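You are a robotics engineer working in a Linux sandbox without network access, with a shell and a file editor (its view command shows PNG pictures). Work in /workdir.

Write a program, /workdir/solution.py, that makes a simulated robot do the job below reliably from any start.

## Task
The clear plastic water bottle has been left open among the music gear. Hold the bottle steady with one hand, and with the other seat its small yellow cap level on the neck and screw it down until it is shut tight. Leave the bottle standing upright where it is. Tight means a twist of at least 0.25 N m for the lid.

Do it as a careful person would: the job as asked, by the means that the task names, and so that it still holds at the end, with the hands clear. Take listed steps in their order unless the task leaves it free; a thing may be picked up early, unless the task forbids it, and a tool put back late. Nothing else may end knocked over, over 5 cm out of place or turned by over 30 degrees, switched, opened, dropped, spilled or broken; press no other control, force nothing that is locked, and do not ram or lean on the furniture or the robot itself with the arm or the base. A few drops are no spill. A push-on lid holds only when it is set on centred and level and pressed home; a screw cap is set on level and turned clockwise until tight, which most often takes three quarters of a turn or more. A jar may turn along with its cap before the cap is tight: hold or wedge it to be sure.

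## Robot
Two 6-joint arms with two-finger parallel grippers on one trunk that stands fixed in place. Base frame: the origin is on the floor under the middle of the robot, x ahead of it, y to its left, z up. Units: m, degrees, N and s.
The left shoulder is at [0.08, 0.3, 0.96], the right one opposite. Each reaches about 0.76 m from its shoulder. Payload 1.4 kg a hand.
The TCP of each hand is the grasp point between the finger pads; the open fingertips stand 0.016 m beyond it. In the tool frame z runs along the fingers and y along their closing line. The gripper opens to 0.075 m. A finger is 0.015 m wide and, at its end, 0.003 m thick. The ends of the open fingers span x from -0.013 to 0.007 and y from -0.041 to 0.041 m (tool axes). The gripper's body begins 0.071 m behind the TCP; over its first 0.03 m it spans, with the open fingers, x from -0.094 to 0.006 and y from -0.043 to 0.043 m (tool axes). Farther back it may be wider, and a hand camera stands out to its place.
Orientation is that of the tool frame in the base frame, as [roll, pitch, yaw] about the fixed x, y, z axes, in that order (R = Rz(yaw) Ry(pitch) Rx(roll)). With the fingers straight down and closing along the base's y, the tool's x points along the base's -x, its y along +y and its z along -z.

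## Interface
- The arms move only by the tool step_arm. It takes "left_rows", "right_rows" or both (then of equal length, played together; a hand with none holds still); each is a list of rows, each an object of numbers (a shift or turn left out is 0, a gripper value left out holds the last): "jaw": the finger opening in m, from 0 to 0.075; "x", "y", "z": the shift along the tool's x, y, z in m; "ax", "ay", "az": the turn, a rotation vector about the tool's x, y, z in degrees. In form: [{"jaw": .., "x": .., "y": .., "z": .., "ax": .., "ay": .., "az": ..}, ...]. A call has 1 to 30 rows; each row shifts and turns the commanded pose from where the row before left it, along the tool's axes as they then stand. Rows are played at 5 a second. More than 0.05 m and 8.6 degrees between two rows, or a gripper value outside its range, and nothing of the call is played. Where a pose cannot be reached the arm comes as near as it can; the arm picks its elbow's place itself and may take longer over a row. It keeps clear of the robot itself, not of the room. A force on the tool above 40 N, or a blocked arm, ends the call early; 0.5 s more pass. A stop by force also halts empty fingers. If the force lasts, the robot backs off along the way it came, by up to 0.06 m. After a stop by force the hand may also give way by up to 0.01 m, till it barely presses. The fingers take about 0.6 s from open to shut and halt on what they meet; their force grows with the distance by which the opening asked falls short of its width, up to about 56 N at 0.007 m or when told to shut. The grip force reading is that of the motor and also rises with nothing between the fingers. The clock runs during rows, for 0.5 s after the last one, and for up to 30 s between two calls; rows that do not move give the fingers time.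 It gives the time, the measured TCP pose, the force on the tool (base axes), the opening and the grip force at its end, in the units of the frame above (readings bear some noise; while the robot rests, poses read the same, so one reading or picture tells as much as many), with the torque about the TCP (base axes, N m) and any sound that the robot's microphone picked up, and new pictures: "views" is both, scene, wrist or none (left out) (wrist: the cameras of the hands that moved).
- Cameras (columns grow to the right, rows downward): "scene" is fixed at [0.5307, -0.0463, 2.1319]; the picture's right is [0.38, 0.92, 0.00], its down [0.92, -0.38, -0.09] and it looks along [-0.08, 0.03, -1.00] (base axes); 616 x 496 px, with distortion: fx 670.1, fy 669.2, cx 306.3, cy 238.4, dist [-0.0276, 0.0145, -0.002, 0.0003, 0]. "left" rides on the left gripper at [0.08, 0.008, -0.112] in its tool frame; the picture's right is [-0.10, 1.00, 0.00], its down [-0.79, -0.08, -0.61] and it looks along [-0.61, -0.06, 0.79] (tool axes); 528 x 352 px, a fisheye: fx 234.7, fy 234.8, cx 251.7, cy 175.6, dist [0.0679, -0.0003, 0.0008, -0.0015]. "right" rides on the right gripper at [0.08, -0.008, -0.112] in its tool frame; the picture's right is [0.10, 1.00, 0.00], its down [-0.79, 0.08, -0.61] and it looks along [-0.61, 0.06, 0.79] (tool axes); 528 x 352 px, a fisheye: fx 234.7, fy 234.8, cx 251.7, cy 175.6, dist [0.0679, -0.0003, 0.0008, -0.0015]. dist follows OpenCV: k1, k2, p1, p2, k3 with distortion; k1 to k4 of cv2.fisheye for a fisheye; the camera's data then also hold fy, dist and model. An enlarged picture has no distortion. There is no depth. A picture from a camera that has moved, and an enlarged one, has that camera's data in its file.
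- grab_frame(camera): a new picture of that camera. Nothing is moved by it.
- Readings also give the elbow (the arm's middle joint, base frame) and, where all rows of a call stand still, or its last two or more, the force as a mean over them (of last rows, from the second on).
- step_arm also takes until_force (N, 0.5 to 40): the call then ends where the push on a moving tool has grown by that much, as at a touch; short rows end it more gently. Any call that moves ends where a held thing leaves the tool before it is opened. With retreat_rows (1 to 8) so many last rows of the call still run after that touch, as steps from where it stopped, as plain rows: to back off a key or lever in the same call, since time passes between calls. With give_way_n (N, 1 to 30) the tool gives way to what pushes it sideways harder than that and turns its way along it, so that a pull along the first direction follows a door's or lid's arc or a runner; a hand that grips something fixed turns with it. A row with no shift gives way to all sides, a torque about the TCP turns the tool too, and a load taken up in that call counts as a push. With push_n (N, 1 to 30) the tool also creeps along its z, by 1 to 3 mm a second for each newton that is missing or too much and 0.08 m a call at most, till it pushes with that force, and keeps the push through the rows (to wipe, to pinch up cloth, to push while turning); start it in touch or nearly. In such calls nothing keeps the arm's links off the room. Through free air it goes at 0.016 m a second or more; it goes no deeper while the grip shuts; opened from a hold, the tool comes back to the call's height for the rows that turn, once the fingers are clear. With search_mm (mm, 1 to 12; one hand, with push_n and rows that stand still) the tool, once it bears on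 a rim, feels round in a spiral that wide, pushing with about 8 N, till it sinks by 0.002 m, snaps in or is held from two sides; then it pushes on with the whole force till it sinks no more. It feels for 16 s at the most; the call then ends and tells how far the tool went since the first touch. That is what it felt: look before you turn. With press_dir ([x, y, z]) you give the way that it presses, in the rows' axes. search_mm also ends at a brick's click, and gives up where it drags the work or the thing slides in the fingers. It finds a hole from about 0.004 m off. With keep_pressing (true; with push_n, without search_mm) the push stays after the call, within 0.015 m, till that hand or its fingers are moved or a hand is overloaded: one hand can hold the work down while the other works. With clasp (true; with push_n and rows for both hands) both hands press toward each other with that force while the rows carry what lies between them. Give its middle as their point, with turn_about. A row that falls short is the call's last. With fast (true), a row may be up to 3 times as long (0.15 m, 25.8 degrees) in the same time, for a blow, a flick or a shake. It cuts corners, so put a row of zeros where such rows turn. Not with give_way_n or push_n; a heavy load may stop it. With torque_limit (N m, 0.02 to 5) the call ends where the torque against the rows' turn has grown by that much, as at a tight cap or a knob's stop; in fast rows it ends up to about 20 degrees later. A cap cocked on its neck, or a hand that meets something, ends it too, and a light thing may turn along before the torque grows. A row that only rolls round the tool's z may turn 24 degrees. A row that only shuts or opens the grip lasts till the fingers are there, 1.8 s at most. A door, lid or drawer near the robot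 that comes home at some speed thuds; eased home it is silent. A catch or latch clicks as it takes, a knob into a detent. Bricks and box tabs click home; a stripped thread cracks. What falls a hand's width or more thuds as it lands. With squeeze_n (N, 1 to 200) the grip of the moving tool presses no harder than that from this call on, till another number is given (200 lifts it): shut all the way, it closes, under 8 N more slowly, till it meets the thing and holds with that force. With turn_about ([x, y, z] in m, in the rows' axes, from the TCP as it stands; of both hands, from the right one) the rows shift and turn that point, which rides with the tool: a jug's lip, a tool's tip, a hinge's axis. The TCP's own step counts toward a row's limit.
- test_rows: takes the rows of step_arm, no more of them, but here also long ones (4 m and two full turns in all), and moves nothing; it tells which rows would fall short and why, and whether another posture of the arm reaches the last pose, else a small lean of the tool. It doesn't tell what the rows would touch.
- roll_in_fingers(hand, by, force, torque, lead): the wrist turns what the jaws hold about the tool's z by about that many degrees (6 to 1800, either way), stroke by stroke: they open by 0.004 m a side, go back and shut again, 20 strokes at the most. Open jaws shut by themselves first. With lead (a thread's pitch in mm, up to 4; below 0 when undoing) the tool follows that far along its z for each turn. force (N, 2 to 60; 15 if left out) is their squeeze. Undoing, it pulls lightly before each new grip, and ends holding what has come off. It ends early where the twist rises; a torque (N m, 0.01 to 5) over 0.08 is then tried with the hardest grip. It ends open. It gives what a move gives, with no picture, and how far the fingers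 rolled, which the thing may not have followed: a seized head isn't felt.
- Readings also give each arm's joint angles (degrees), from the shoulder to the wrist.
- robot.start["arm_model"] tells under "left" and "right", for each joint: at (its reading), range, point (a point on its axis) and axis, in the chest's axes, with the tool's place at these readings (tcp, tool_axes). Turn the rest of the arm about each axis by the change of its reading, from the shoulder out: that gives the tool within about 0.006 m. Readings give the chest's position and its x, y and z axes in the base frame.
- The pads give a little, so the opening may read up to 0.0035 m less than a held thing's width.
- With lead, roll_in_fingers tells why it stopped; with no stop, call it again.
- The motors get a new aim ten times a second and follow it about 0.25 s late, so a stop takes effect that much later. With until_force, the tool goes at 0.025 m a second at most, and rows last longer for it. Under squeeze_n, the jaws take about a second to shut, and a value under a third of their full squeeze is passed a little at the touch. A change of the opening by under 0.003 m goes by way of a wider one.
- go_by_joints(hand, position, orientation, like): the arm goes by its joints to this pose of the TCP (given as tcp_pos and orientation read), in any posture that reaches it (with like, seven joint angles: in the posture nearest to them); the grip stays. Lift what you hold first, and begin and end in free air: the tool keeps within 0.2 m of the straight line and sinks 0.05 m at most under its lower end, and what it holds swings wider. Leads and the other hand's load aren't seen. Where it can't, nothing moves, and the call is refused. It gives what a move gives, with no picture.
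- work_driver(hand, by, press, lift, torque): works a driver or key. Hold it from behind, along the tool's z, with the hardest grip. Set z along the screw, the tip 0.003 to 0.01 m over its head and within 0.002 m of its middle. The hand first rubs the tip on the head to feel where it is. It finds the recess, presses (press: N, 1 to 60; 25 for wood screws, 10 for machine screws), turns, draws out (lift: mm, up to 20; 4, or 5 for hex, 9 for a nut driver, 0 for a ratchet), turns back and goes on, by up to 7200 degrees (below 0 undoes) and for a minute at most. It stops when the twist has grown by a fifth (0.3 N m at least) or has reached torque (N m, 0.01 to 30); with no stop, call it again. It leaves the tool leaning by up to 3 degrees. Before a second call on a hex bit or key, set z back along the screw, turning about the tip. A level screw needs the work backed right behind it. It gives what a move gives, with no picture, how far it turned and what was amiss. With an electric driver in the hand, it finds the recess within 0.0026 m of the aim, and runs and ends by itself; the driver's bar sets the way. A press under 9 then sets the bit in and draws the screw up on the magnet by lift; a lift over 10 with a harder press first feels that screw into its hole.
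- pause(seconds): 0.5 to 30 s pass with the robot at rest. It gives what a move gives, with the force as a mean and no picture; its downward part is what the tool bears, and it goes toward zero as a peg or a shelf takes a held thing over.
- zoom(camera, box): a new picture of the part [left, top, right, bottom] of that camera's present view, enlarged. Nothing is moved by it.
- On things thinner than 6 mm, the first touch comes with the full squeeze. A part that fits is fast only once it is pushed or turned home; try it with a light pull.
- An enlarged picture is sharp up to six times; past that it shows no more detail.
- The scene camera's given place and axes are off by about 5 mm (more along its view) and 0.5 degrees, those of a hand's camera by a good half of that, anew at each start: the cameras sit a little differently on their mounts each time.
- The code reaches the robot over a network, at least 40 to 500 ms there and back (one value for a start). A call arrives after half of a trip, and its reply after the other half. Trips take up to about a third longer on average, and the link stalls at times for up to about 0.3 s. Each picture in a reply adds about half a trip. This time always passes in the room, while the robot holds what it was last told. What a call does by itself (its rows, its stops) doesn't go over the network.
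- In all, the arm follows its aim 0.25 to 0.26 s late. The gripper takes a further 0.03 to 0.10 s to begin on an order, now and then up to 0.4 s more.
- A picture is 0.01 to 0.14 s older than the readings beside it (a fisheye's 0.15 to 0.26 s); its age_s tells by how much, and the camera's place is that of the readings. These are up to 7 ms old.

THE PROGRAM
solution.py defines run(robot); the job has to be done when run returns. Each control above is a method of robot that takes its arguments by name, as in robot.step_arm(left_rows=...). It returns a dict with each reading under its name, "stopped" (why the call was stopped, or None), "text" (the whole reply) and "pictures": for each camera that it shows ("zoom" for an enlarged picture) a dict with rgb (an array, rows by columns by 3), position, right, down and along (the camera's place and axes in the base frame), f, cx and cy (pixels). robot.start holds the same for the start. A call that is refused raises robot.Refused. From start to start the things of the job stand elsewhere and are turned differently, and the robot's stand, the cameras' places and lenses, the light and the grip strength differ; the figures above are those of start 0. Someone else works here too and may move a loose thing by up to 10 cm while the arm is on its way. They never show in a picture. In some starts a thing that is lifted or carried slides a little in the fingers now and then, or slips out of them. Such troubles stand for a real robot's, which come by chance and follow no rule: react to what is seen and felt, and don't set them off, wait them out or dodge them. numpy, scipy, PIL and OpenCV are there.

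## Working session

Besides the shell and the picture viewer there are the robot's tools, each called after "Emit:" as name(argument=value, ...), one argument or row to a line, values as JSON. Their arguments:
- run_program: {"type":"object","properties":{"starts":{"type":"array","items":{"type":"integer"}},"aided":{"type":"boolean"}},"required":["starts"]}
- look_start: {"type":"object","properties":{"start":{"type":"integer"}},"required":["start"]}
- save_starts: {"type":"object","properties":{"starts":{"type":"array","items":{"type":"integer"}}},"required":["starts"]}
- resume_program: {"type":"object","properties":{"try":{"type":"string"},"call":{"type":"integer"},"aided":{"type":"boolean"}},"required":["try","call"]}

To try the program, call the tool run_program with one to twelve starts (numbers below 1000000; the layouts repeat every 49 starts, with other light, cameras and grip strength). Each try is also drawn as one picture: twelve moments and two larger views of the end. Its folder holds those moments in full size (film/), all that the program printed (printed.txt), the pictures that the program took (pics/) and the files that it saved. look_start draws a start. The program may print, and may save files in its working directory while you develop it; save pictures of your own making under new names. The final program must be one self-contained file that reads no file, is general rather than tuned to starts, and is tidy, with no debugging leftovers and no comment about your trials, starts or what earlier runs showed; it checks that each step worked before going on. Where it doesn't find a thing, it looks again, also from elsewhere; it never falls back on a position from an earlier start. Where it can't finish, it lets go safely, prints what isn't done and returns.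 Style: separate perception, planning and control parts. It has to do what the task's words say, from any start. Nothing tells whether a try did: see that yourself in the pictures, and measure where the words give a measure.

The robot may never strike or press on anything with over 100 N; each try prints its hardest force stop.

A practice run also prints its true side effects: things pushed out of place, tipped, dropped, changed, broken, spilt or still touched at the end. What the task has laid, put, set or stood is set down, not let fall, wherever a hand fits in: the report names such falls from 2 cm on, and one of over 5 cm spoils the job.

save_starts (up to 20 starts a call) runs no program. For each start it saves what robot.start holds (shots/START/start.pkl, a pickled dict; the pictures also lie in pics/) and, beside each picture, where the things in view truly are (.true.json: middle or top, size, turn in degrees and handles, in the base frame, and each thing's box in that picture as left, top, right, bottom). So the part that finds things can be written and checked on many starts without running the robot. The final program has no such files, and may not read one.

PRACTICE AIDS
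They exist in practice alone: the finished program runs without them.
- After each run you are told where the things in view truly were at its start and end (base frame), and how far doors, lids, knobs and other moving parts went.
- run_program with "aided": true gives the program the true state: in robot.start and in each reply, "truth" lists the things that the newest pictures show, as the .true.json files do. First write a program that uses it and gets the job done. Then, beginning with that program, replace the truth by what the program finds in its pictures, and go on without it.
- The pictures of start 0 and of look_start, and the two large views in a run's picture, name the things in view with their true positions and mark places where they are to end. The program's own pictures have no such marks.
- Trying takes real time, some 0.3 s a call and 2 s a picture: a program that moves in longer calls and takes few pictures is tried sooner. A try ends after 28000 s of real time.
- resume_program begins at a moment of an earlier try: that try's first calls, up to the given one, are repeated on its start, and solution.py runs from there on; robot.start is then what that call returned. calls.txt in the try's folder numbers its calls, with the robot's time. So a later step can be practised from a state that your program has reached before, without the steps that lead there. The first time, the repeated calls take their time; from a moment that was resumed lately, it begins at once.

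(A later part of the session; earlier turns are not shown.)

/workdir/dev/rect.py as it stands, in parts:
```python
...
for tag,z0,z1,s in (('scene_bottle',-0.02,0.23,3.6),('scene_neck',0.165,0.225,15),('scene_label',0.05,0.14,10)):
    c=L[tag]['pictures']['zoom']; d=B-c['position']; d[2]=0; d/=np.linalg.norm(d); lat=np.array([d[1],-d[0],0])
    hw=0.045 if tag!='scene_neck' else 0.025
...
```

View /workdir/dev/t.png

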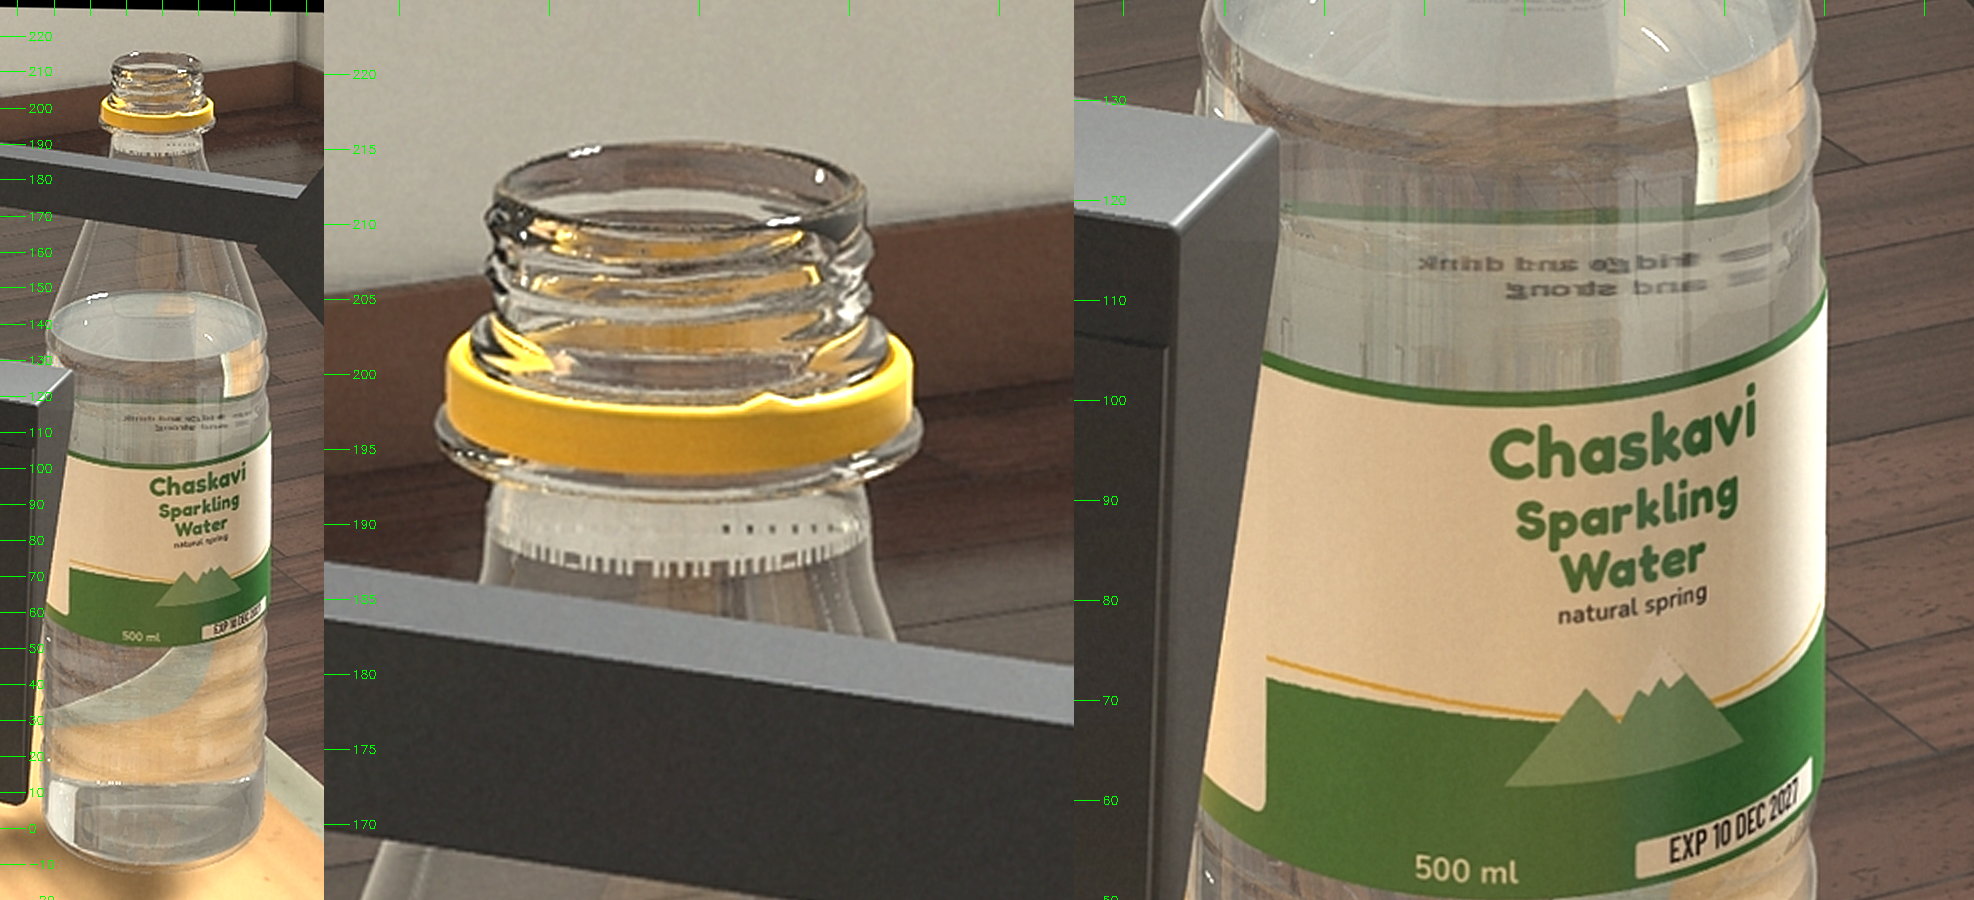

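```bash
cd /workdir; mkdir -p src; cat > src/a_head.py <<'E'
"""Screw the yellow cap onto the water bottle: one hand holds the bottle, the other caps it."""
from dataclasses import dataclass
from functools import cached_property

import cv2
import numpy as np
from scipy import ndimage
from scipy.spatial.transform import Rotation

UP = np.array([0.0, 0.0, 1.0])
HANDS = ("left", "right")

# Sizes in m. Heights on the bottle count from its foot, those on the cap from its open rim.
TABLE_Z = 0.75
BOTTLE_RADIUS = 0.032
LABEL_RADIUS, LABEL_LOW, LABEL_HIGH = 0.0316, 0.0654, 0.114
RING_RADIUS, RING_LOW, RING_HIGH = 0.0155, 0.198, 0.2023
LIP_HEIGHT = 0.213
CAP_RADIUS, CAP_HEIGHT = 0.016, 0.013
CAP_PROFILE = ((0.0156, 0.0), (0.0159, 0.0006), (0.0156, 0.0105), (0.0150, 0.0122), (0.0138, 0.0130))


# ---------------------------------------------------------------- geometry

def unit(v):
    return v / np.linalg.norm(v, axis=-1, keepdims=True)


def turn(rotvec):
    return Rotation.from_rotvec(rotvec).as_matrix()


def rotvec_of(matrix):
    return Rotation.from_matrix(matrix).as_rotvec()


def turn_between(a, b):
    """The shortest turn that takes direction a to direction b."""
    axis = np.cross(a, b)
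    size = np.linalg.norm(axis)
    return np.eye(3) if size < 1e-9 else turn(axis / size * np.arctan2(size, a @ b))


def angle_between(a, b):
    return np.degrees(np.arctan2(np.linalg.norm(np.cross(a, b)), a @ b))


def heading(azimuth):
    return np.array([np.cos(np.radians(azimuth)), np.sin(np.radians(azimuth)), 0.0])


def azimuth_of(v):
    return np.degrees(np.arctan2(v[1], v[0]))


def tool_axes(azimuth, lean):
    """Tool axes with a level closing line and the fingers leaning from the plumb line toward the azimuth."""
    z = np.sin(np.radians(lean)) * heading(azimuth) - np.cos(np.radians(lean)) * UP
    y = heading(azimuth + 90)
    return np.column_stack([np.cross(y, z), y, z])


@dataclass
class Pose:
    """A place and a set of axes."""
    p: np.ndarray
    R: np.ndarray

    def __matmul__(self, other):
        return Pose(self.point(other.p), self.R @ other.R)

    def point(self, local):
        return self.p + np.asarray(local) @ self.R.T

    def inverse(self):
        return Pose(-self.R.T @ self.p, self.R.T)

    def moved(self, shift):
        return Pose(self.p + shift, self.R)

    def toward(self, other, share):
        return Pose(self.p + share * (other.p - self.p), turn(share * rotvec_of(other.R @ self.R.T)) @ self.R)

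    def gap_to(self, other):
        """Distance in m and angle in degrees."""
        return np.linalg.norm(other.p - self.p), np.degrees(np.linalg.norm(rotvec_of(other.R @ self.R.T)))

    @property
    def axis(self):
        return self.R[:, 2]


def upright(place, axis=UP):
    """The pose of a round thing with this foot and axis."""
    return Pose(np.array(place, float), turn_between(UP, axis))

E
cat > src/b_percep.py <<'E'

# ---------------------------------------------------------------- perception: pictures

class View:
    """A picture with its camera."""

    def __init__(self, picture, offset=0.0):
        self.rgb = picture["rgb"].astype(np.float32)
        self.eye = np.array(picture["position"], float) + offset
        self.axes = np.array([picture["right"], picture["down"], picture["along"]], float)
        self.focal = np.array([picture["f"], picture.get("fy", picture["f"])])
        self.middle = np.array([picture["cx"], picture["cy"]])
        self.dist = picture.get("dist")
        self.fisheye = picture.get("model") == "fisheye"
        self.size = np.array(self.rgb.shape[1::-1])

    def project(self, points):
        x, y, z = np.moveaxis((np.asarray(points) - self.eye) @ self.axes.T, -1, 0)
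        if self.fisheye:
            r = np.maximum(np.hypot(x, y), 1e-9)
            t = np.minimum(np.arctan2(r, z), 1.5)
            gain = t * np.polyval([*self.dist[::-1], 1.0], t * t) / r
            x, y = x * gain, y * gain
        else:
            x, y = x / np.maximum(z, 1e-3), y / np.maximum(z, 1e-3)
            if self.dist is not None:
                k1, k2, p1, p2, k3 = self.dist
                r2 = np.minimum(x * x + y * y, 3.0)
                gain = np.polyval([k3, k2, k1, 1.0], r2)
                x, y = (x * gain + 2 * p1 * x * y + p2 * (r2 + 2 * x * x),
                        y * gain + 2 * p2 * x * y + p1 * (r2 + 2 * y * y))
        return np.stack([x, y], -1) * self.focal + self.middle

    def shows(self, pixels, border=2):
        return np.all((pixels >= border) & (pixels <= self.size - 1 - border), axis=-1)

    def scale(self, point):
        """Pixels per metre across the line of sight at this point."""
        across = unit(np.cross(point - self.eye, self.axes[1]))
        return np.linalg.norm(self.project(point + 1e-3 * across) - self.project(point)) / 1e-3

    @cached_property
    def smooth(self):
        return cv2.GaussianBlur(self.rgb, (0, 0), 1.0 if self.dist is None else 0.6)

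    @cached_property
    def logs(self):
        return np.log(self.smooth + 4.0)

    @cached_property
    def yellow(self):
        return 1.5 * self.logs[..., 1] - self.logs[..., 2] - 0.5 * self.logs[..., 0]

    @cached_property
    def green(self):
        return 2.0 * (self.logs[..., 1] - self.logs[..., 0])

    @cached_property
    def dark(self):
        return -0.7 * np.log(self.smooth.mean(axis=2) + 6.0)


def sample(image, pixels):
    """Values of an image between its pixels; the pixels come as rows by columns by 2."""
    pixels = np.asarray(pixels, np.float32)
    return cv2.remap(image, pixels[..., 0], pixels[..., 1], cv2.INTER_LINEAR, borderMode=cv2.BORDER_REPLICATE)


# ---------------------------------------------------------------- perception: outlines of the things

@dataclass
class Edge:
    """Points of an outline in its thing's frame, with their outward normals in the picture."""
    points: np.ndarray
    normals: np.ndarray
    colour: str
    width: float


def arc(view, pose, radius, height, half_angle, count):
    """Points on a circle round the thing's axis, centred on the side that faces the camera."""
    eye = pose.inverse().point(view.eye)
    angles = np.arctan2(eye[1], eye[0]) + np.radians(np.linspace(-half_angle, half_angle, count))
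    return np.column_stack([radius * np.cos(angles), radius * np.sin(angles), np.full(count, height)])


def edge_along(view, pose, points, outward, colour, width):
    pixels = view.project(pose.point(points))
    normals = unit(np.gradient(pixels, axis=0)[:, ::-1] * [1, -1])
    side = np.sum(normals * (view.project(pose.point(points + 1e-3 * outward)) - pixels))
    return Edge(points, normals * np.sign(side), colour, width)


def silhouette(view, pose, profile, count, colour, width):
    """The outline of a convex thing that is given by the radii and heights of its profile."""
    points = np.vstack([arc(view, pose, r, h, 178, 90) for r, h in profile])
    pixels = view.project(pose.point(points))
    hull = cv2.convexHull(pixels.astype(np.float32), returnPoints=False)[:, 0]
    hull = np.append(hull, hull[0])
    run = np.append(0, np.cumsum(np.linalg.norm(np.diff(pixels[hull], axis=0), axis=1)))
    stations = (np.arange(count) + 0.5) * run[-1] / count

    def at(values, where):
        return np.column_stack([np.interp(where % run[-1], run, column) for column in values[hull].T])

    step = 0.004 * run[-1]
    normals = unit(at(pixels, stations + step) - at(pixels, stations - step))[:, ::-1] * [1, -1]
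    side = np.sum(normals * (at(pixels, stations) - pixels.mean(axis=0)))
    return Edge(at(points, stations), normals * np.sign(side), colour, width)


def cap_outline(view, pose):
    return [silhouette(view, pose, CAP_PROFILE, 120, "yellow", 0.003)]


def ring_outline(view, pose):
    """The yellow ring below the bottle's thread, seen from above or from the side."""
    whole = silhouette(view, pose, ((RING_RADIUS, RING_LOW), (RING_RADIUS, RING_HIGH - 0.0003)), 130, "yellow", 0.0015)
    sight = unit(pose.inverse().point(view.eye) - RING_HIGH * UP)
    if sight[2] > 0.8:
        return [whole]
    facing = whole.points[:, :2] @ unit(sight[:2]) / RING_RADIUS
    clear = (facing > -0.35) & ((whole.points[:, 2] < RING_HIGH - 0.0005) | (facing < 0.1))
    top = arc(view, pose, RING_RADIUS - 0.0006 * (sight[2] > 0), RING_HIGH, 60, 24)
    return [Edge(whole.points[clear], whole.normals[clear], "yellow", 0.0015),
            edge_along(view, pose, top, UP, "yellow", 0.0015)]


def bottle_outline(view, pose):
    """The label's green borders and the ring, seen from the side at the label's height."""
    def border(radius, height, half_angle, count, outward, colour):
        return edge_along(view, pose, arc(view, pose, radius, height, half_angle, count), outward, colour, 0.0014)

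    edges = [border(LABEL_RADIUS, LABEL_HIGH, 72, 36, UP, "green"),
             border(LABEL_RADIUS, LABEL_LOW, 72, 36, -UP, "green"),
             border(RING_RADIUS, RING_HIGH, 80, 36, UP, "yellow")]
    reach = np.linalg.norm(pose.inverse().point(view.eye)[:2])
    for flank in arc(view, pose, LABEL_RADIUS, 0.0, np.degrees(np.arccos(min(LABEL_RADIUS / reach, 1.0))), 2):
        line = flank + np.outer(np.linspace(LABEL_LOW + 0.001, LABEL_HIGH - 0.001, 24), UP)
        edges.append(edge_along(view, pose, line, unit(flank), "smooth", 0.0014))
    return edges


# ---------------------------------------------------------------- perception: fitting an outline

@dataclass
class Fit:
    pose: Pose
    support: float


def contrast(view, edge, pixels, normals, step):
    """How clearly the edge's colour ends at each pixel, as a share of a clear edge."""
    image = getattr(view, edge.colour)
    inside, outside = sample(image, pixels - step * normals), sample(image, pixels + step * normals)
    if image.ndim == 3:
        return np.linalg.norm(inside - outside, axis=-1) / (inside + outside + 12).mean(axis=-1) / 0.3
    return (inside - outside) / 0.3


def slide(view, outline, pose, pivot, reach, depths):
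    """Try the outline at places across and along the line of sight, and return the best of them."""
    centre = pose.point(pivot)
    sight = unit(centre - view.eye)
    across = unit(np.cross(sight, view.axes[1]))
    frame = np.array([across, np.cross(sight, across)])
    best_score, best = -np.inf, pose
    for depth in depths:
        trial = pose.moved(depth * sight)
        edges = outline(view, trial)
        pitch = min(edge.width for edge in edges) * 0.7
        steps = np.arange(-reach, reach + pitch, pitch)
        shifts = np.stack(np.meshgrid(steps, steps), -1).reshape(-1, 2) @ frame
        scores = 0.0
        for edge in edges:
            pixels = view.project(trial.point(edge.points[::2]) + shifts[:, None])
            clear = contrast(view, edge, pixels, edge.normals[::2], 0.6 * edge.width * view.scale(centre))
            scores = scores + (np.tanh(clear) * view.shows(pixels)).sum(axis=1) * (0.3 if edge.colour == "smooth" else 1)
        if scores.max() > best_score:
            best_score, best = scores.max(), trial.moved(shifts[scores.argmax()])
    return best


def find_edges(view, edge, pixels, reach, fine):
    """Where the edge lies along each normal, in pixels, and how clear it is."""
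    steps = np.arange(-reach, reach + 0.25, 0.5)
    line = pixels[:, None] + steps[None, :, None] * edge.normals[:, None]
    normals = edge.normals[:, None]
    clear = contrast(view, edge, line, normals, 2.0 if view.dist is None else 1.0)
    response = np.maximum(clear, 0)
    if fine:
        change = np.linalg.norm(sample(view.smooth, line - normals) - sample(view.smooth, line + normals), axis=-1)
        response = change * np.minimum(response, 0.3)
    response = ndimage.gaussian_filter1d(response, 1.0, axis=1)
    peak = np.clip((response * np.exp(-0.4 * (steps / reach) ** 2)).argmax(axis=1), 1, len(steps) - 2)
    rows = np.arange(len(peak))
    low, mid, high = (response[rows, peak + k] for k in (-1, 0, 1))
    offset = steps[peak] + 0.5 * np.clip((high - low) / np.maximum(2 * (2 * mid - low - high), 1e-9), -1, 1)
    return offset, np.clip(clear[rows, peak] * 2.0, 0, 1) * view.shows(pixels, 4)


def nudged(pose, pivot, step):
    """The pose shifted by step[:3] and tilted about its pivot by step[3:]."""
    R = pose.R @ turn([step[3], step[4], 0.0])
    return Pose(pose.point(pivot) + step[:3] - R @ pivot, R)


def refine(view, outline, pose, pivot, spread, tilt, prior=None):
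    """Pull the outline onto the picture's edges, holding it near the prior by spread (m) and tilt (degrees)."""
    prior = pose if prior is None else prior
    stiffness = 1.0 / np.append(np.broadcast_to(spread, 3), np.radians([tilt, tilt]))
    scale = view.scale(pose.point(pivot))
    least = 3.0 if view.dist is None else 2.0
    for stage, reach in enumerate((0.002, 0.0015, 0.001, 0.0006, 0.0004, 0.0003, 0.0003)):
        reach = max(reach * scale, least)
        edges = outline(view, pose)
        points = np.vstack([edge.points for edge in edges])
        normals = np.vstack([edge.normals for edge in edges])
        pixels = view.project(pose.point(points))
        found = [find_edges(view, edge, view.project(pose.point(edge.points)), reach, stage > 3) for edge in edges]
        offsets, clear = (np.concatenate(part) for part in zip(*found))
        slopes = np.column_stack([np.sum((view.project(nudged(pose, pivot, 1e-4 * d).point(points)) - pixels) * normals, 1)
                                  for d in np.eye(5)]) / 1e-4
        back = np.append(prior.point(pivot) - pose.point(pivot), (pose.R.T @ np.cross(pose.axis, prior.axis))[:2])
        step = np.zeros(5)
        for width in np.geomspace(reach, max(reach / 4, 0.7), 5):
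            weights = clear / (1 + ((offsets - slopes @ step) / width) ** 2) ** 2 / (2 * width) ** 2
            step = np.linalg.solve(slopes.T @ (weights[:, None] * slopes) + np.diag(stiffness ** 2),
                                   slopes.T @ (weights * offsets) + stiffness ** 2 * back)
        pose = nudged(pose, pivot, step)
    return Fit(pose, float(np.mean(clear * (np.abs(offsets - slopes @ step) < max(0.00025 * scale, 1.2)))))

E
cat > dev/t_fit.py <<'E'
import pickle,sys,time
exec(open('src/a_head.py').read()); exec(open('src/b_percep.py').read())
np.set_printoptions(precision=1,suppress=True,linewidth=200)
def draw(v,outline,pose,flip=True):
    im=np.clip(v.rgb[...,::-1]*1.5,0,255).astype(np.uint8).copy()
    for e in outline(v,pose):
        for p in v.project(pose.point(e.points)): cv2.circle(im,tuple((p*8).astype(int)),8,(255,0,255),-1,cv2.LINE_AA,3)
    return im[::-1,::-1] if flip else im
def tr(r,n): return [t for t in r['truth'] if t['name']==n][0]
if __name__=='__main__':
  rows=[]
  for run in ['009_start1','009_start12','009_start14','009_start45']:
    L=dict(pickle.load(open(f'runs/{run}/log.pkl','rb')))
    B=np.array(tr(L['start'],'water bottle')['centre']);B[2]=.75; C=np.array(tr(L['start'],'lid')['centre']);C[2]=.75
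    row=[]
    C2=np.array(tr(L['hold_over'],'lid')['centre'])-[0,0,.0065]
    res={}
    for tag,ol,p0,piv in [('cap_above_z',cap_outline,C,.006),('neck_over_z',cap_outline,C2,.006),('neck_over_z',ring_outline,B,.2),('hold_pre_z',bottle_outline,B,.11)]:
        v=View(L[tag]['pictures']['zoom']); t=time.time(); piv=piv*UP
        prior=upright(p0+[0,0,.01])
        p=slide(v,ol,prior,piv,0.02,(-.012,-.006,0,.006,.012))
        f=refine(v,ol,p,piv,0.02,6,prior); res[tag,ol.__name__]=f.pose
        print(run,tag,ol.__name__,'d',(f.pose.point(piv)-p0-piv)*1e3,'tilt',np.degrees(f.pose.axis[:2]),'%.2f'%f.support,'%.1fs'%(time.time()-t))
        row.append(draw(v,ol,f.pose))
    a=res['neck_over_z','cap_outline'];b=res['neck_over_z','ring_outline']
    print('  rel',b.inverse().point(a.p)*1e3,'true',(C2-B)*1e3,'tilt',angle_between(a.axis,b.axis))
    rows.append(np.hstack(row))
  cv2.imwrite('dev/t.png',np.vstack(rows[:2]))
E
python3 dev/t_fit.py
```

```text
009_start1 cap_above_z cap_outline d [4.3 5.5 9.3] tilt [-1.6 -1.9] 0.85 0.0s
009_start1 neck_over_z cap_outline d [11.9 17.8  7.7] tilt [1.1 0.5] 0.67 0.0s
009_start1 neck_over_z ring_outline d [ 2.5  6.  10.8] tilt [-0.2 -1.9] 0.95 0.1s
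009_start1 hold_pre_z bottle_outline d [10.5 -3.  32.2] tilt [2.6 1.9] 0.38 0.1s
  rel [ 13.4  12.6 227.9] true [  4.    0.  231.5] tilt 2.7255359278239717
009_start12 cap_above_z cap_outline d [3.1 1.9 1.1] tilt [-1.2  0.8] 0.90 0.0s
009_start12 neck_over_z cap_outline d [ 7.2 13.8 -1.5] tilt [1.1 2. ] 0.63 0.0s
009_start12 neck_over_z ring_outline d [ 2.  -1.   2.5] tilt [-0.8  1.1] 0.96 0.0s
009_start12 hold_pre_z bottle_outline d [-6.8 -0.6  1.8] tilt [-0.4 -0.9] 0.59 0.1s
  rel [  8.6  19.  232.8] true [  3.    5.  236.5] tilt 2.0903620632018525
009_start14 cap_above_z cap_outline d [-0.8 10.1 10.1] tilt [-3.5  1. ] 0.89 0.0s
009_start14 neck_over_z cap_outline d [ 2.9 18.2 10.3] tilt [-0.9  2.7] 0.71 0.0s
009_start14 neck_over_z ring_outline d [ 0.2  9.2 11.8] tilt [-3.1  0.3] 0.93 0.0s
009_start14 hold_pre_z bottle_outline d [-17.3  -2.1  21.8] tilt [-1.4  1.2] 0.74 0.1s
  rel [ 10.3   7.5 228.5] true [  6.   -1.  230.5] tilt 3.283551923210497
009_start45 cap_above_z cap_outline d [-3.5  2.   9.2] tilt [-2.1 -2.2] 0.93 0.0s
009_start45 neck_over_z cap_outline d [ 4.8 13.3  6.5] tilt [1.4 1.6] 0.56 0.0s
009_start45 neck_over_z ring_outline d [-3.3  0.1 10.9] tilt [-1.1 -2.1] 0.96 0.0s
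009_start45 hold_pre_z bottle_outline d [-5.7  1.9 -7.2] tilt [ 2.1 -0.5] 0.86 0.1s
  rel [ 15.4  11.9 222.4] true [  7.   -2.  227.5] tilt 4.378847746106493
```

View /workdir/dev/t.png

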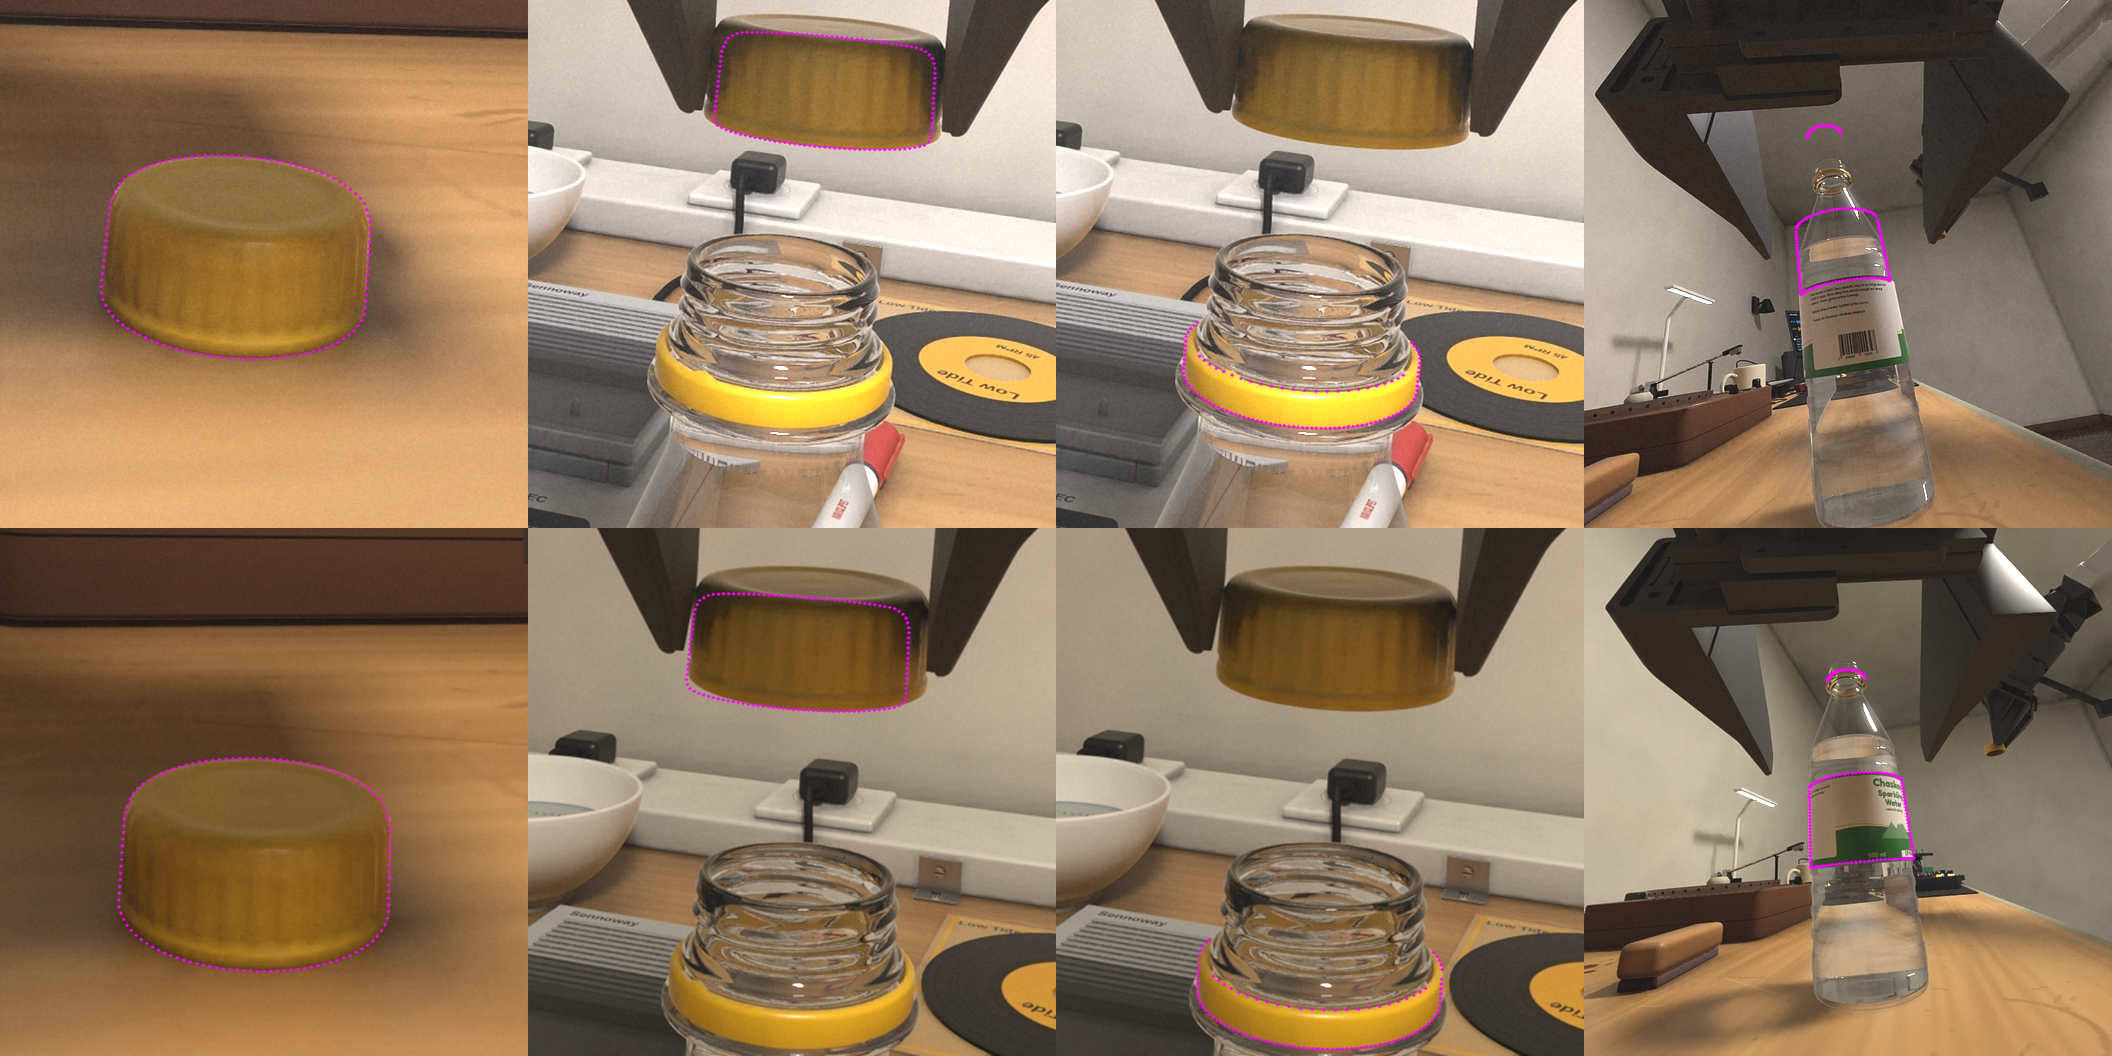

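```bash
cd /workdir; python3 - <<'E'
s=open('src/b_percep.py').read()
a=s.index("    @cached_property\n    def logs"); b=s.index("def sample(")
s=s[:a]+'''    @cached_property
    def hues(self):
        """How yellow, how green and how bright each pixel is, on a logarithmic scale."""
        red, green, blue = np.moveaxis(np.log(self.smooth + 4.0), -1, 0)
        bright = np.log(self.smooth.mean(axis=2) + 6.0)
        return np.dstack([1.5 * green - blue - 0.5 * red, green - red, bright])


'''+s[b:]
s=s.replace('''@dataclass
class Edge:''','''# How much an edge is told by the end of yellow, by the end of green and by any step in brightness.
YELLOW, GREEN, SHADE, YELLOW_OR_SHADE = (3.3, 0.0, 0.0), (0.0, 6.0, 0.0), (0.0, 0.0, 2.0), (1.2, 0.0, 2.0)


@dataclass
class Edge:''').replace("    colour: str\n","    colour: tuple\n")
s=s.replace('"yellow"','YELLOW').replace('"green"','GREEN').replace('unit(flank), "smooth"','unit(flank), SHADE')
s=s.replace('''def ring_outline''','''def held_cap_outline(view, pose):
    """Between the fingers, the cap's top and flanks mirror their surroundings and lose their colour."""
    return [silhouette(view, pose, CAP_PROFILE, 140, YELLOW_OR_SHADE, 0.0012)]


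def ring_outline''')
a=s.index("    image = getattr(view"); b=s.index("def find_edges")
s=s[:a]+'''    drop = sample(view.hues, pixels - step * normals) - sample(view.hues, pixels + step * normals)
    drop[..., 2] = np.abs(drop[..., 2])
    return drop @ np.array(edge.colour, np.float32)


def slide(view, outline, pose, pivot, reach):
    """Try the outline at places across the line of sight; return the best score and its pose."""
    centre = pose.point(pivot)
    sight = unit(centre - view.eye)
    across = unit(np.cross(sight, view.axes[1]))
    edges = outline(view, pose)
    pitch = 0.7 * min(edge.width for edge in edges)
    steps = np.arange(-reach, reach + pitch, pitch)
    shifts = np.stack(np.meshgrid(steps, steps), -1).reshape(-1, 2) @ np.array([across, np.cross(sight, across)])
    scores = 0.0
    for edge in edges:
        pixels = view.project(pose.point(edge.points[::3]) + shifts[:, None])
        clear = contrast(view, edge, pixels, edge.normals[::3], 0.6 * edge.width * view.scale(centre))
        scores = scores + (np.tanh(clear) * view.shows(pixels)).sum(axis=1)
    return scores.max(), pose.moved(shifts[scores.argmax()])


'''+s[b:]
s=s.rstrip()+'''


def fit_outline(view, outline, prior, height, reach, depth, tilt):
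    """Find a thing within reach (m) across the view, depth (m) along it and tilt (degrees) of its prior pose."""
    pivot = height * UP
    sight = unit(prior.point(pivot) - view.eye)
    depths = np.linspace(-depth, depth, 2 * int(np.ceil(depth / 0.006)) + 1)
    tilts = [(0, 0)] if tilt < 2 else [(0, 0), *(np.radians(0.6 * tilt) * heading(a)[:2] for a in range(0, 360, 60))]
    trials = [slide(view, outline, nudged(prior, pivot, np.append(d * sight, t)), pivot, reach)
              for d in depths for t in tilts]
    trials.sort(key=lambda trial: -trial[0])
    fits = [refine(view, outline, pose, pivot, max(reach, depth), tilt, prior) for _, pose in trials[:6]]
    return max(fits, key=lambda fit: fit.support)

'''
open('src/b_percep.py','w').write(s)
s=open('dev/t_fit.py').read()
s=s.replace("('neck_over_z',cap_outline","('neck_over_z',held_cap_outline").replace("'neck_over_z','cap_outline'","'neck_over_z','held_cap_outline'")
a=s.index("        p=slide("); b=s.index("; res[tag")
s=s[:a]+"        f=fit_outline(v,ol,prior,piv[2],0.025 if ol==bottle_outline else 0.015,0.012,6)"+s[b:]
s=s.replace("np.vstack(rows[:2])","np.vstack([np.hstack([r[:200,528:1056] for r in rows]),np.hstack([r[80:,-528:] for r in rows])])")
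open('dev/t_fit.py','w').write(s)
E
python3 dev/t_fit.py
```

```text
009_start1 cap_above_z cap_outline d [4.3 5.5 9.3] tilt [-1.6 -1.9] 0.86 0.1s
009_start1 neck_over_z held_cap_outline d [ 3.4  5.9 11. ] tilt [-0.6 -2. ] 0.89 0.3s
009_start1 neck_over_z ring_outline d [ 2.5  6.  10.9] tilt [-0.2 -1.9] 0.95 0.2s
009_start1 hold_pre_z bottle_outline d [ -0.2   3.  -17.8] tilt [3.9 0.1] 0.90 0.6s
  rel [  5.1   1.1 231.6] true [  4.    0.  231.5] tilt 0.3513832753491041
009_start12 cap_above_z cap_outline d [3.  1.9 1.1] tilt [-1.2  0.8] 0.90 0.1s
009_start12 neck_over_z held_cap_outline d [1.9 1.4 2.8] tilt [-3.  -3.5] 0.95 0.3s
009_start12 neck_over_z ring_outline d [ 2.  -1.   2.5] tilt [-0.8  1.1] 0.96 0.2s
009_start12 hold_pre_z bottle_outline d [-9.5  2.3  0.4] tilt [ 0.5 -2.2] 0.68 0.6s
  rel [  3.8   7.1 236.9] true [  3.    5.  236.5] tilt 5.106096345614725
009_start14 cap_above_z cap_outline d [-0.8 10.1 10.1] tilt [-3.5  1. ] 0.89 0.1s
009_start14 neck_over_z held_cap_outline d [-0.6 10.7 12.6] tilt [-3.4 -0.2] 0.93 0.3s
009_start14 neck_over_z ring_outline d [ 0.2  9.2 11.8] tilt [-3.1  0.3] 0.93 0.2s
009_start14 hold_pre_z bottle_outline d [-17.3  -2.1  21.8] tilt [-1.4  1.2] 0.72 0.6s
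  rel [  7.2   0.4 231. ] true [  6.   -1.  230.5] tilt 0.5155374082756775
009_start45 cap_above_z cap_outline d [-3.5  2.   9.2] tilt [-2.1 -2.2] 0.93 0.1s
009_start45 neck_over_z held_cap_outline d [-3.8 -0.2 10.7] tilt [-1.1 -1.3] 0.95 0.3s
009_start45 neck_over_z ring_outline d [-3.3  0.1 10.9] tilt [-1.1 -2.1] 0.96 0.2s
009_start45 hold_pre_z bottle_outline d [-5.7  2.  -7.2] tilt [ 2.1 -0.5] 0.82 0.6s
  rel [  7.1  -1.2 227.2] true [  7.   -2.  227.5] tilt 0.7141474119075859
```

View /workdir/dev/t.png

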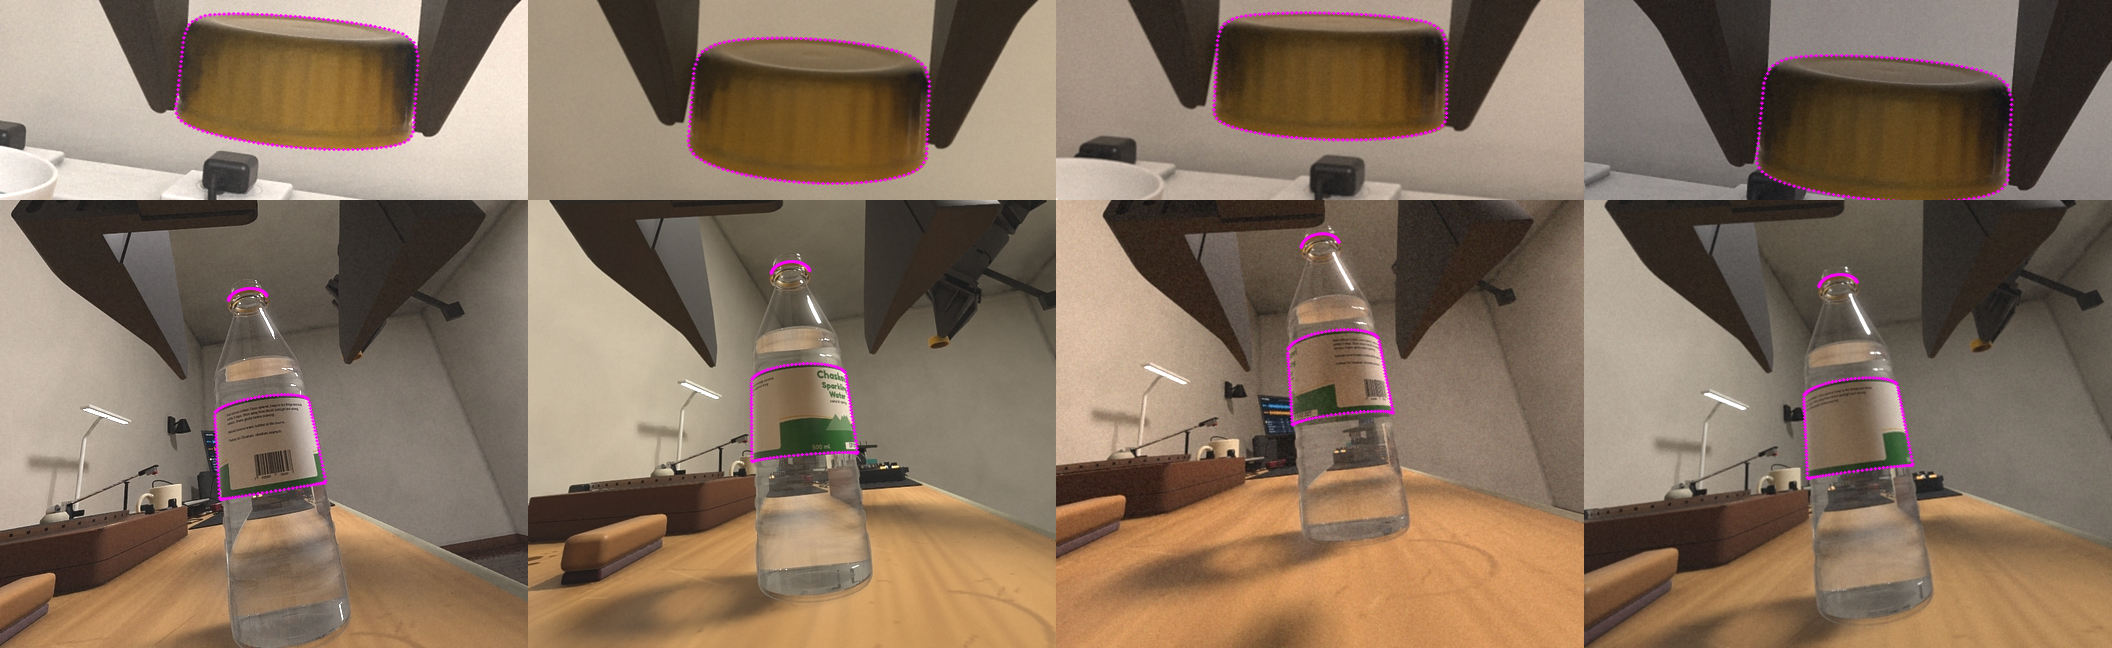

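```bash
cd /workdir; cat > src/c_kin.py <<'E'

# ---------------------------------------------------------------- planning: the arm's model

BASES = {"left": np.array([0.06, 0.3, 0.96]), "right": np.array([0.06, -0.3, 0.96])}
SHOULDER_OUT, UPPER_ARM, FOREARM, WRIST_LINK = 0.02, 0.264, 0.2523, 0.0739
WRIST_TO_TCP = np.array([0.044, 0.0, 0.1663])
# The joints, in degrees: swing, shoulder, elbow bend, wrist pitch, wrist yaw, roll.
JOINT_LOW = np.array([-140.0, -85.0, 0.0, -70.0, -85.0, -115.0])
JOINT_HIGH = np.array([140.0, 115.0, 158.0, 99.0, 85.0, 115.0])


def arm_chain(hand, joints):
    """The places of the elbow and of the wrist's pitch joint, and the tool's pose."""
    swing, shoulder, elbow, pitch, yaw, roll = np.radians(joints)
    out = heading(joints[0])
    angles = np.cumsum([shoulder, elbow, pitch])
    links = np.array([UPPER_ARM, FOREARM, WRIST_LINK])[:, None] * (np.outer(np.sin(angles), out) + np.outer(np.cos(angles), UP))
    places = BASES[hand] + SHOULDER_OUT * out + np.cumsum(links, axis=0)
    R = turn(swing * UP) @ Rotation.from_euler("YXZ", [angles[2], yaw, roll]).as_matrix()
    return places[0], places[1], Pose(places[2] + R @ WRIST_TO_TCP, R)


def joints_for(hand, pose):
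    """The joint angles for a tool pose, or None if it lies beyond the arm's length."""
    wrist = pose.p - pose.R @ WRIST_TO_TCP - BASES[hand]
    swing = np.arctan2(wrist[1], wrist[0])
    c, s = np.cos(swing), np.sin(swing)
    R = np.array([[c, s, 0], [-s, c, 0], [0, 0, 1]]) @ pose.R
    slope = np.arctan2(R[0, 2], R[2, 2]) % (2 * np.pi)
    out = np.hypot(*wrist[:2]) - SHOULDER_OUT - WRIST_LINK * np.sin(slope)
    up = wrist[2] - WRIST_LINK * np.cos(slope)
    cosine = (out ** 2 + up ** 2 - UPPER_ARM ** 2 - FOREARM ** 2) / (2 * UPPER_ARM * FOREARM)
    if abs(cosine) > 1:
        return None
    elbow = np.arccos(cosine)
    shoulder = np.arctan2(out, up) - np.arctan2(FOREARM * np.sin(elbow), UPPER_ARM + FOREARM * cosine)
    return np.degrees([swing, shoulder, elbow, slope - shoulder - elbow, -np.arcsin(R[1, 2]), np.arctan2(R[1, 0], R[1, 1])])


def elbow_bend(hand, pose):
    """How far the elbow is bent at this pose, or -1 if the arm cannot take it."""
    joints = joints_for(hand, pose)
    if joints is None or np.any(joints < JOINT_LOW) or np.any(joints > JOINT_HIGH):
        return -1.0
    return joints[2]

E
cat > src/e_ctrl.py <<'E'

# ---------------------------------------------------------------- control: one arm

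JOINT_PLAY = np.array([0.17, 0.7, 0.3, 0.15, 0.15, 0.2])


class Trouble(Exception):
    """A step did not work."""


class Arm:
    """One arm: its readings, the pose that it was last told, and its moves."""

    def __init__(self, robot, hand):
        self.robot, self.hand = robot, hand
        self.read(robot.start)
        self.aim = self.pose

    def read(self, reply):
        R = Rotation.from_euler("xyz", reply[self.hand + "_orientation"], degrees=True).as_matrix()
        self.pose = Pose(np.array(reply[self.hand + "_tcp_pos"], float), R)
        self.gap = reply[self.hand + "_finger_gap"]
        self.force = np.array(reply[self.hand + "_contact_force"], float)
        self.torque = np.array(reply[self.hand + "_torque"], float)
        self.reply = reply

    def follow(self, poses, jaw=None, **options):
        """Play one row for each pose. Return why the arm stopped early, or None."""
        for first in range(0, len(poses), 30):
            rows, last = [], self.aim
            for pose in poses[first:first + 30]:
                step = last.inverse() @ pose
                values = [*step.p, *np.degrees(rotvec_of(step.R))]
                rows.append(dict(zip(("x", "y", "z", "ax", "ay", "az"), map(float, values))))
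                last = pose
            if jaw is not None:
                rows[0]["jaw"] = float(jaw)
            reply = self.robot.step_arm(**{self.hand + "_rows": rows}, **options)
            self.read(reply)
            self.aim = last
            if reply["stopped"]:
                self.aim = self.pose
                return reply["stopped"]
        return None

    def move(self, target, stride=0.02, swing=6.0, **options):
        distance, angle = self.aim.gap_to(target)
        count = max(1, int(np.ceil(max(distance / stride, angle / swing))))
        return self.follow([self.aim.toward(target, (i + 1) / count) for i in range(count)], **options)

    def grip(self, jaw, squeeze=None):
        options = {} if squeeze is None else {"squeeze_n": squeeze}
        self.follow([self.aim], jaw=jaw, **options)

    def settle(self, target, across=0.001, height=0.002, angle=1.0, tries=14):
        """Bring the reading onto the target, leading each joint through the play that its friction gives it."""
        wanted = joints_for(self.hand, target)
        for i in range(tries):
            self.count=i
            miss = target.p - self.pose.p
            if np.hypot(*miss[:2]) < across and abs(miss[2]) < height and self.pose.gap_to(target)[1] < angle:
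                return True
            now, told = joints_for(self.hand, self.pose), joints_for(self.hand, self.aim)
            if wanted is None or now is None or told is None:
                return False
            error = wanted - now
            way = np.sign(error)
            slack = np.maximum(0.8 * JOINT_PLAY - way * (told - now), 0) * (np.abs(error) > 0.25 * JOINT_PLAY)
            self.move(arm_chain(self.hand, told + 0.7 * error + way * slack)[2], stride=0.01)
        return False

E
cat > dev/dbg.py <<'E'

import pickle
np.set_printoptions(precision=1,suppress=True,linewidth=200)
LOG=[]
def fmt(a,n=1): return '['+' '.join('%.*f'%(n,x) for x in np.ravel(a))+']'
def rep(A,tag):
    print('%-9s%s p%s e%s r%s F%s T%s g%.1f el%.0f n%d %s'%(tag,A.hand[0],fmt(A.pose.p*1e3),fmt((A.pose.p-A.aim.p)*1e3),fmt(np.degrees(rotvec_of(A.pose.R@A.aim.R.T))),fmt(A.force,0),fmt(A.torque,2),A.gap*1e3,elbow_bend(A.hand,A.pose),getattr(A,'count',0),(A.reply['stopped'] or '')[:150]))
def truth(r,name):
    for t in r.get('truth',[]):
        if t['name']==name: return t
def save(): pickle.dump(LOG,open('log.pkl','wb'))
class Eye:
    def __init__(s,robot,A):
        s.robot=robot;s.A=A;s.pic=robot.start['pictures'][A.hand]; s.home=A.pose
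    def zoom(s,P,half,tag):
        loc=s.home.point(s.A.pose.inverse().point(P)); u,v=View(s.pic).project(loc)
        u=np.clip(u,half,528-half);v=np.clip(v,half,352-half)
        r=s.robot.zoom(camera=s.A.hand,box=[int(u-half),int(v-half),int(u+half),int(v+half)]); r['tool']=(s.A.pose.p,s.A.pose.R,s.A.gap); LOG.append((tag,r)); s.last=r
        return View(r['pictures']['zoom'])
E
cat > dev/e7.py <<'E'
def run(robot):
  try: go(robot)
  finally: save()
def go(robot):
    st=robot.start; LOG.append(('start',st))
    B=np.array(truth(st,'water bottle')['centre']); C=np.array(truth(st,'lid')['centre']); B[2]=C[2]=0.75
    R=Arm(robot,'right'); L=Arm(robot,'left'); ER=Eye(robot,R); EL=Eye(robot,L)
    print(joints_for('right',R.pose), st['right_joint angles'])
    R.move(R.aim.moved(.05*UP)); L.move(L.aim.moved(.05*UP))
    az=azimuth_of(C-BASES['right']); h=heading(az); lean=50
    R.move(Pose(C+.12*UP-.08*h,tool_axes(az,lean)),jaw=0.055)
    R.move(Pose(C+.06*UP-.009*h,tool_axes(az,lean)))
    cap=fit_outline(ER.zoom(C+.015*UP,44,'cap'),cap_outline,upright(C+.01*UP),.006,.02,.012,6); print('cap',cap.support,fmt((cap.pose.p-C)*1e3))
    def grasp(cap,az,lean,clear):
        Rt=cap.R@tool_axes(az,lean); return Pose(cap.point(clear*UP)-Rt@[0.007,0,0.016],Rt)
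    G=grasp(upright(cap.pose.p,cap.pose.axis),az,lean,.004)
    R.move(G.moved(.01*UP)); R.settle(G.moved(.01*UP),.002,.004); rep(R,'pre')
    R.move(R.aim.moved(-.01*UP),stride=.004); R.settle(G,.0015,.0015); rep(R,'at')
    R.grip(0,25); rep(R,'shut')
    held=R.pose.inverse()@cap.pose
    R.move(R.aim.moved(.04*UP-.01*h),stride=.01); R.move(Pose(np.array([.55,-.2,1.0]),R.aim.R))
    azl=azimuth_of(B-BASES['left'])-15; hl=heading(azl)
    L.move(Pose(B+.2*UP-.11*hl,tool_axes(azl,78))); L.move(Pose(B+.125*UP-.08*hl,tool_axes(azl,78)))
    bot=upright(B)
    for i in range(2):
        f=fit_outline(EL.zoom(bot.point(.12*UP),130,'bottle'),bottle_outline,bot,.11,.03 if i==0 else .008,.02 if i==0 else .006,6); bot=upright(f.pose.p,f.pose.axis); print('bot',f.support,fmt((bot.p-B)*1e3),fmt(np.degrees(bot.axis[:2])))
        H=bot@Pose(.098*UP+.002*hl,tool_axes(azl,80)); P=H.moved(-(0.065 if i==0 else .045)*hl)
        L.move(P); L.settle(P,.0015,.003); rep(L,'prehold')
    L.move(L.aim.moved(.045*hl),stride=.008); L.settle(H,.0015,.003); rep(L,'hold')
    L.grip(0,30); rep(L,'shut')
    EL.zoom(bot.point(.14*UP),130,'held'); print(truth(EL.last,'water bottle'))
    azb=azimuth_of(B-BASES['right'])+25; hb=heading(azb)
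    R.move(Pose(B+.275*UP-.07*hb,tool_axes(azb,lean))); R.move(Pose(B+.255*UP-.009*hb,tool_axes(azb,lean)))
    neck=upright(B+.01*UP)
    def see(tag,wide=False):
        nonlocal neck,held
        v=ER.zoom((neck.point(.2*UP)+R.pose.point(held.p)+.01*UP)/2,58 if wide else 44,tag)
        n=fit_outline(v,ring_outline,neck,.2,.018 if wide else .006,.012 if wide else .006,6 if wide else 3); neck=upright(n.pose.p,n.pose.axis)
        c=fit_outline(v,held_cap_outline,R.pose@held,.006,.006,.006,5); cp=upright(c.pose.p,c.pose.axis); held=R.pose.inverse()@cp
        rel=neck.inverse()@cp; t=truth(ER.last,'lid'); b=truth(ER.last,'water bottle')
        print('  ',tag,'sup %.2f %.2f'%(n.support,c.support),'rel',fmt(rel.p*1e3),'tilt',fmt(np.degrees(rel.axis[:2])),'neck',fmt(neck.point(.2*UP)*1e3),fmt(np.degrees(neck.axis[:2])),'held',fmt(held.p*1e3),'| true',t and (t['centre'],t['yaw'],t['tilt']),b and (b['centre'],b['yaw'],b['tilt']))
        return cp
    def onto(cp,z):
        T=turn_between(cp.axis,neck.axis); Rt=T@R.pose.R
        return Pose(neck.point(z*UP)-Rt@held.p,Rt)
    cp=see('over',True)
    for z in (.222,.217):
        T=onto(cp,z); R.move(Pose(R.aim.p+T.p-R.pose.p,T.R),stride=.005); R.settle(T,.0008,.002); rep(R,'z%.3f'%z); cp=see('z%.3f'%z)
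    for i in range(5):
        R.move(R.aim.moved(-.005*UP),stride=.0025); rep(R,'down'); cp=see('down%d'%i)
    for k in range(5):
        c=neck.point(.21*UP); a0=R.aim
        def arcp(a0,deg):
            T=turn(np.radians(deg)*neck.axis); d=a0.p-R.pose.p
            return Pose(c+T@(R.pose.p-c)+d,T@a0.R)
        R.follow([arcp(a0,-d) for d in np.arange(4,53,4)],torque_limit=0.35); rep(R,'turn'); cp=see('turn%d'%k)
        R.aim.p; R.move(R.aim.moved((R.pose.p-R.aim.p)[2]*UP)); R.grip(.048); 
        G=grasp(cp,azb,lean,.005); a0=R.aim
        R.follow([arcp(a0,d) for d in np.arange(6.5,53,6.5)]); held=R.pose.inverse()@cp; cp=see('back%d'%k)
        G=grasp(upright(cp.p,neck.axis),azb,lean,.005); R.settle(G,.001,.0015); rep(R,'regrip')
        R.grip(0,25); held=R.pose.inverse()@cp; R.move(R.aim.moved(-.008*UP))
E
cat > dev/build.sh <<'E'
#!/bin/bash
cd /workdir; cat src/[a-e]*.py dev/dbg.py dev/$1 > solution.py
E
chmod +x dev/build.sh; dev/build.sh e7.py; python3 -c "
exec(open('solution.py').read())
q=np.array([20,50,60,10,15,30.]); print(joints_for('left',arm_chain('left',q)[2]))"
```

```text
[20. 50. 60. 10. 15. 30.]
```

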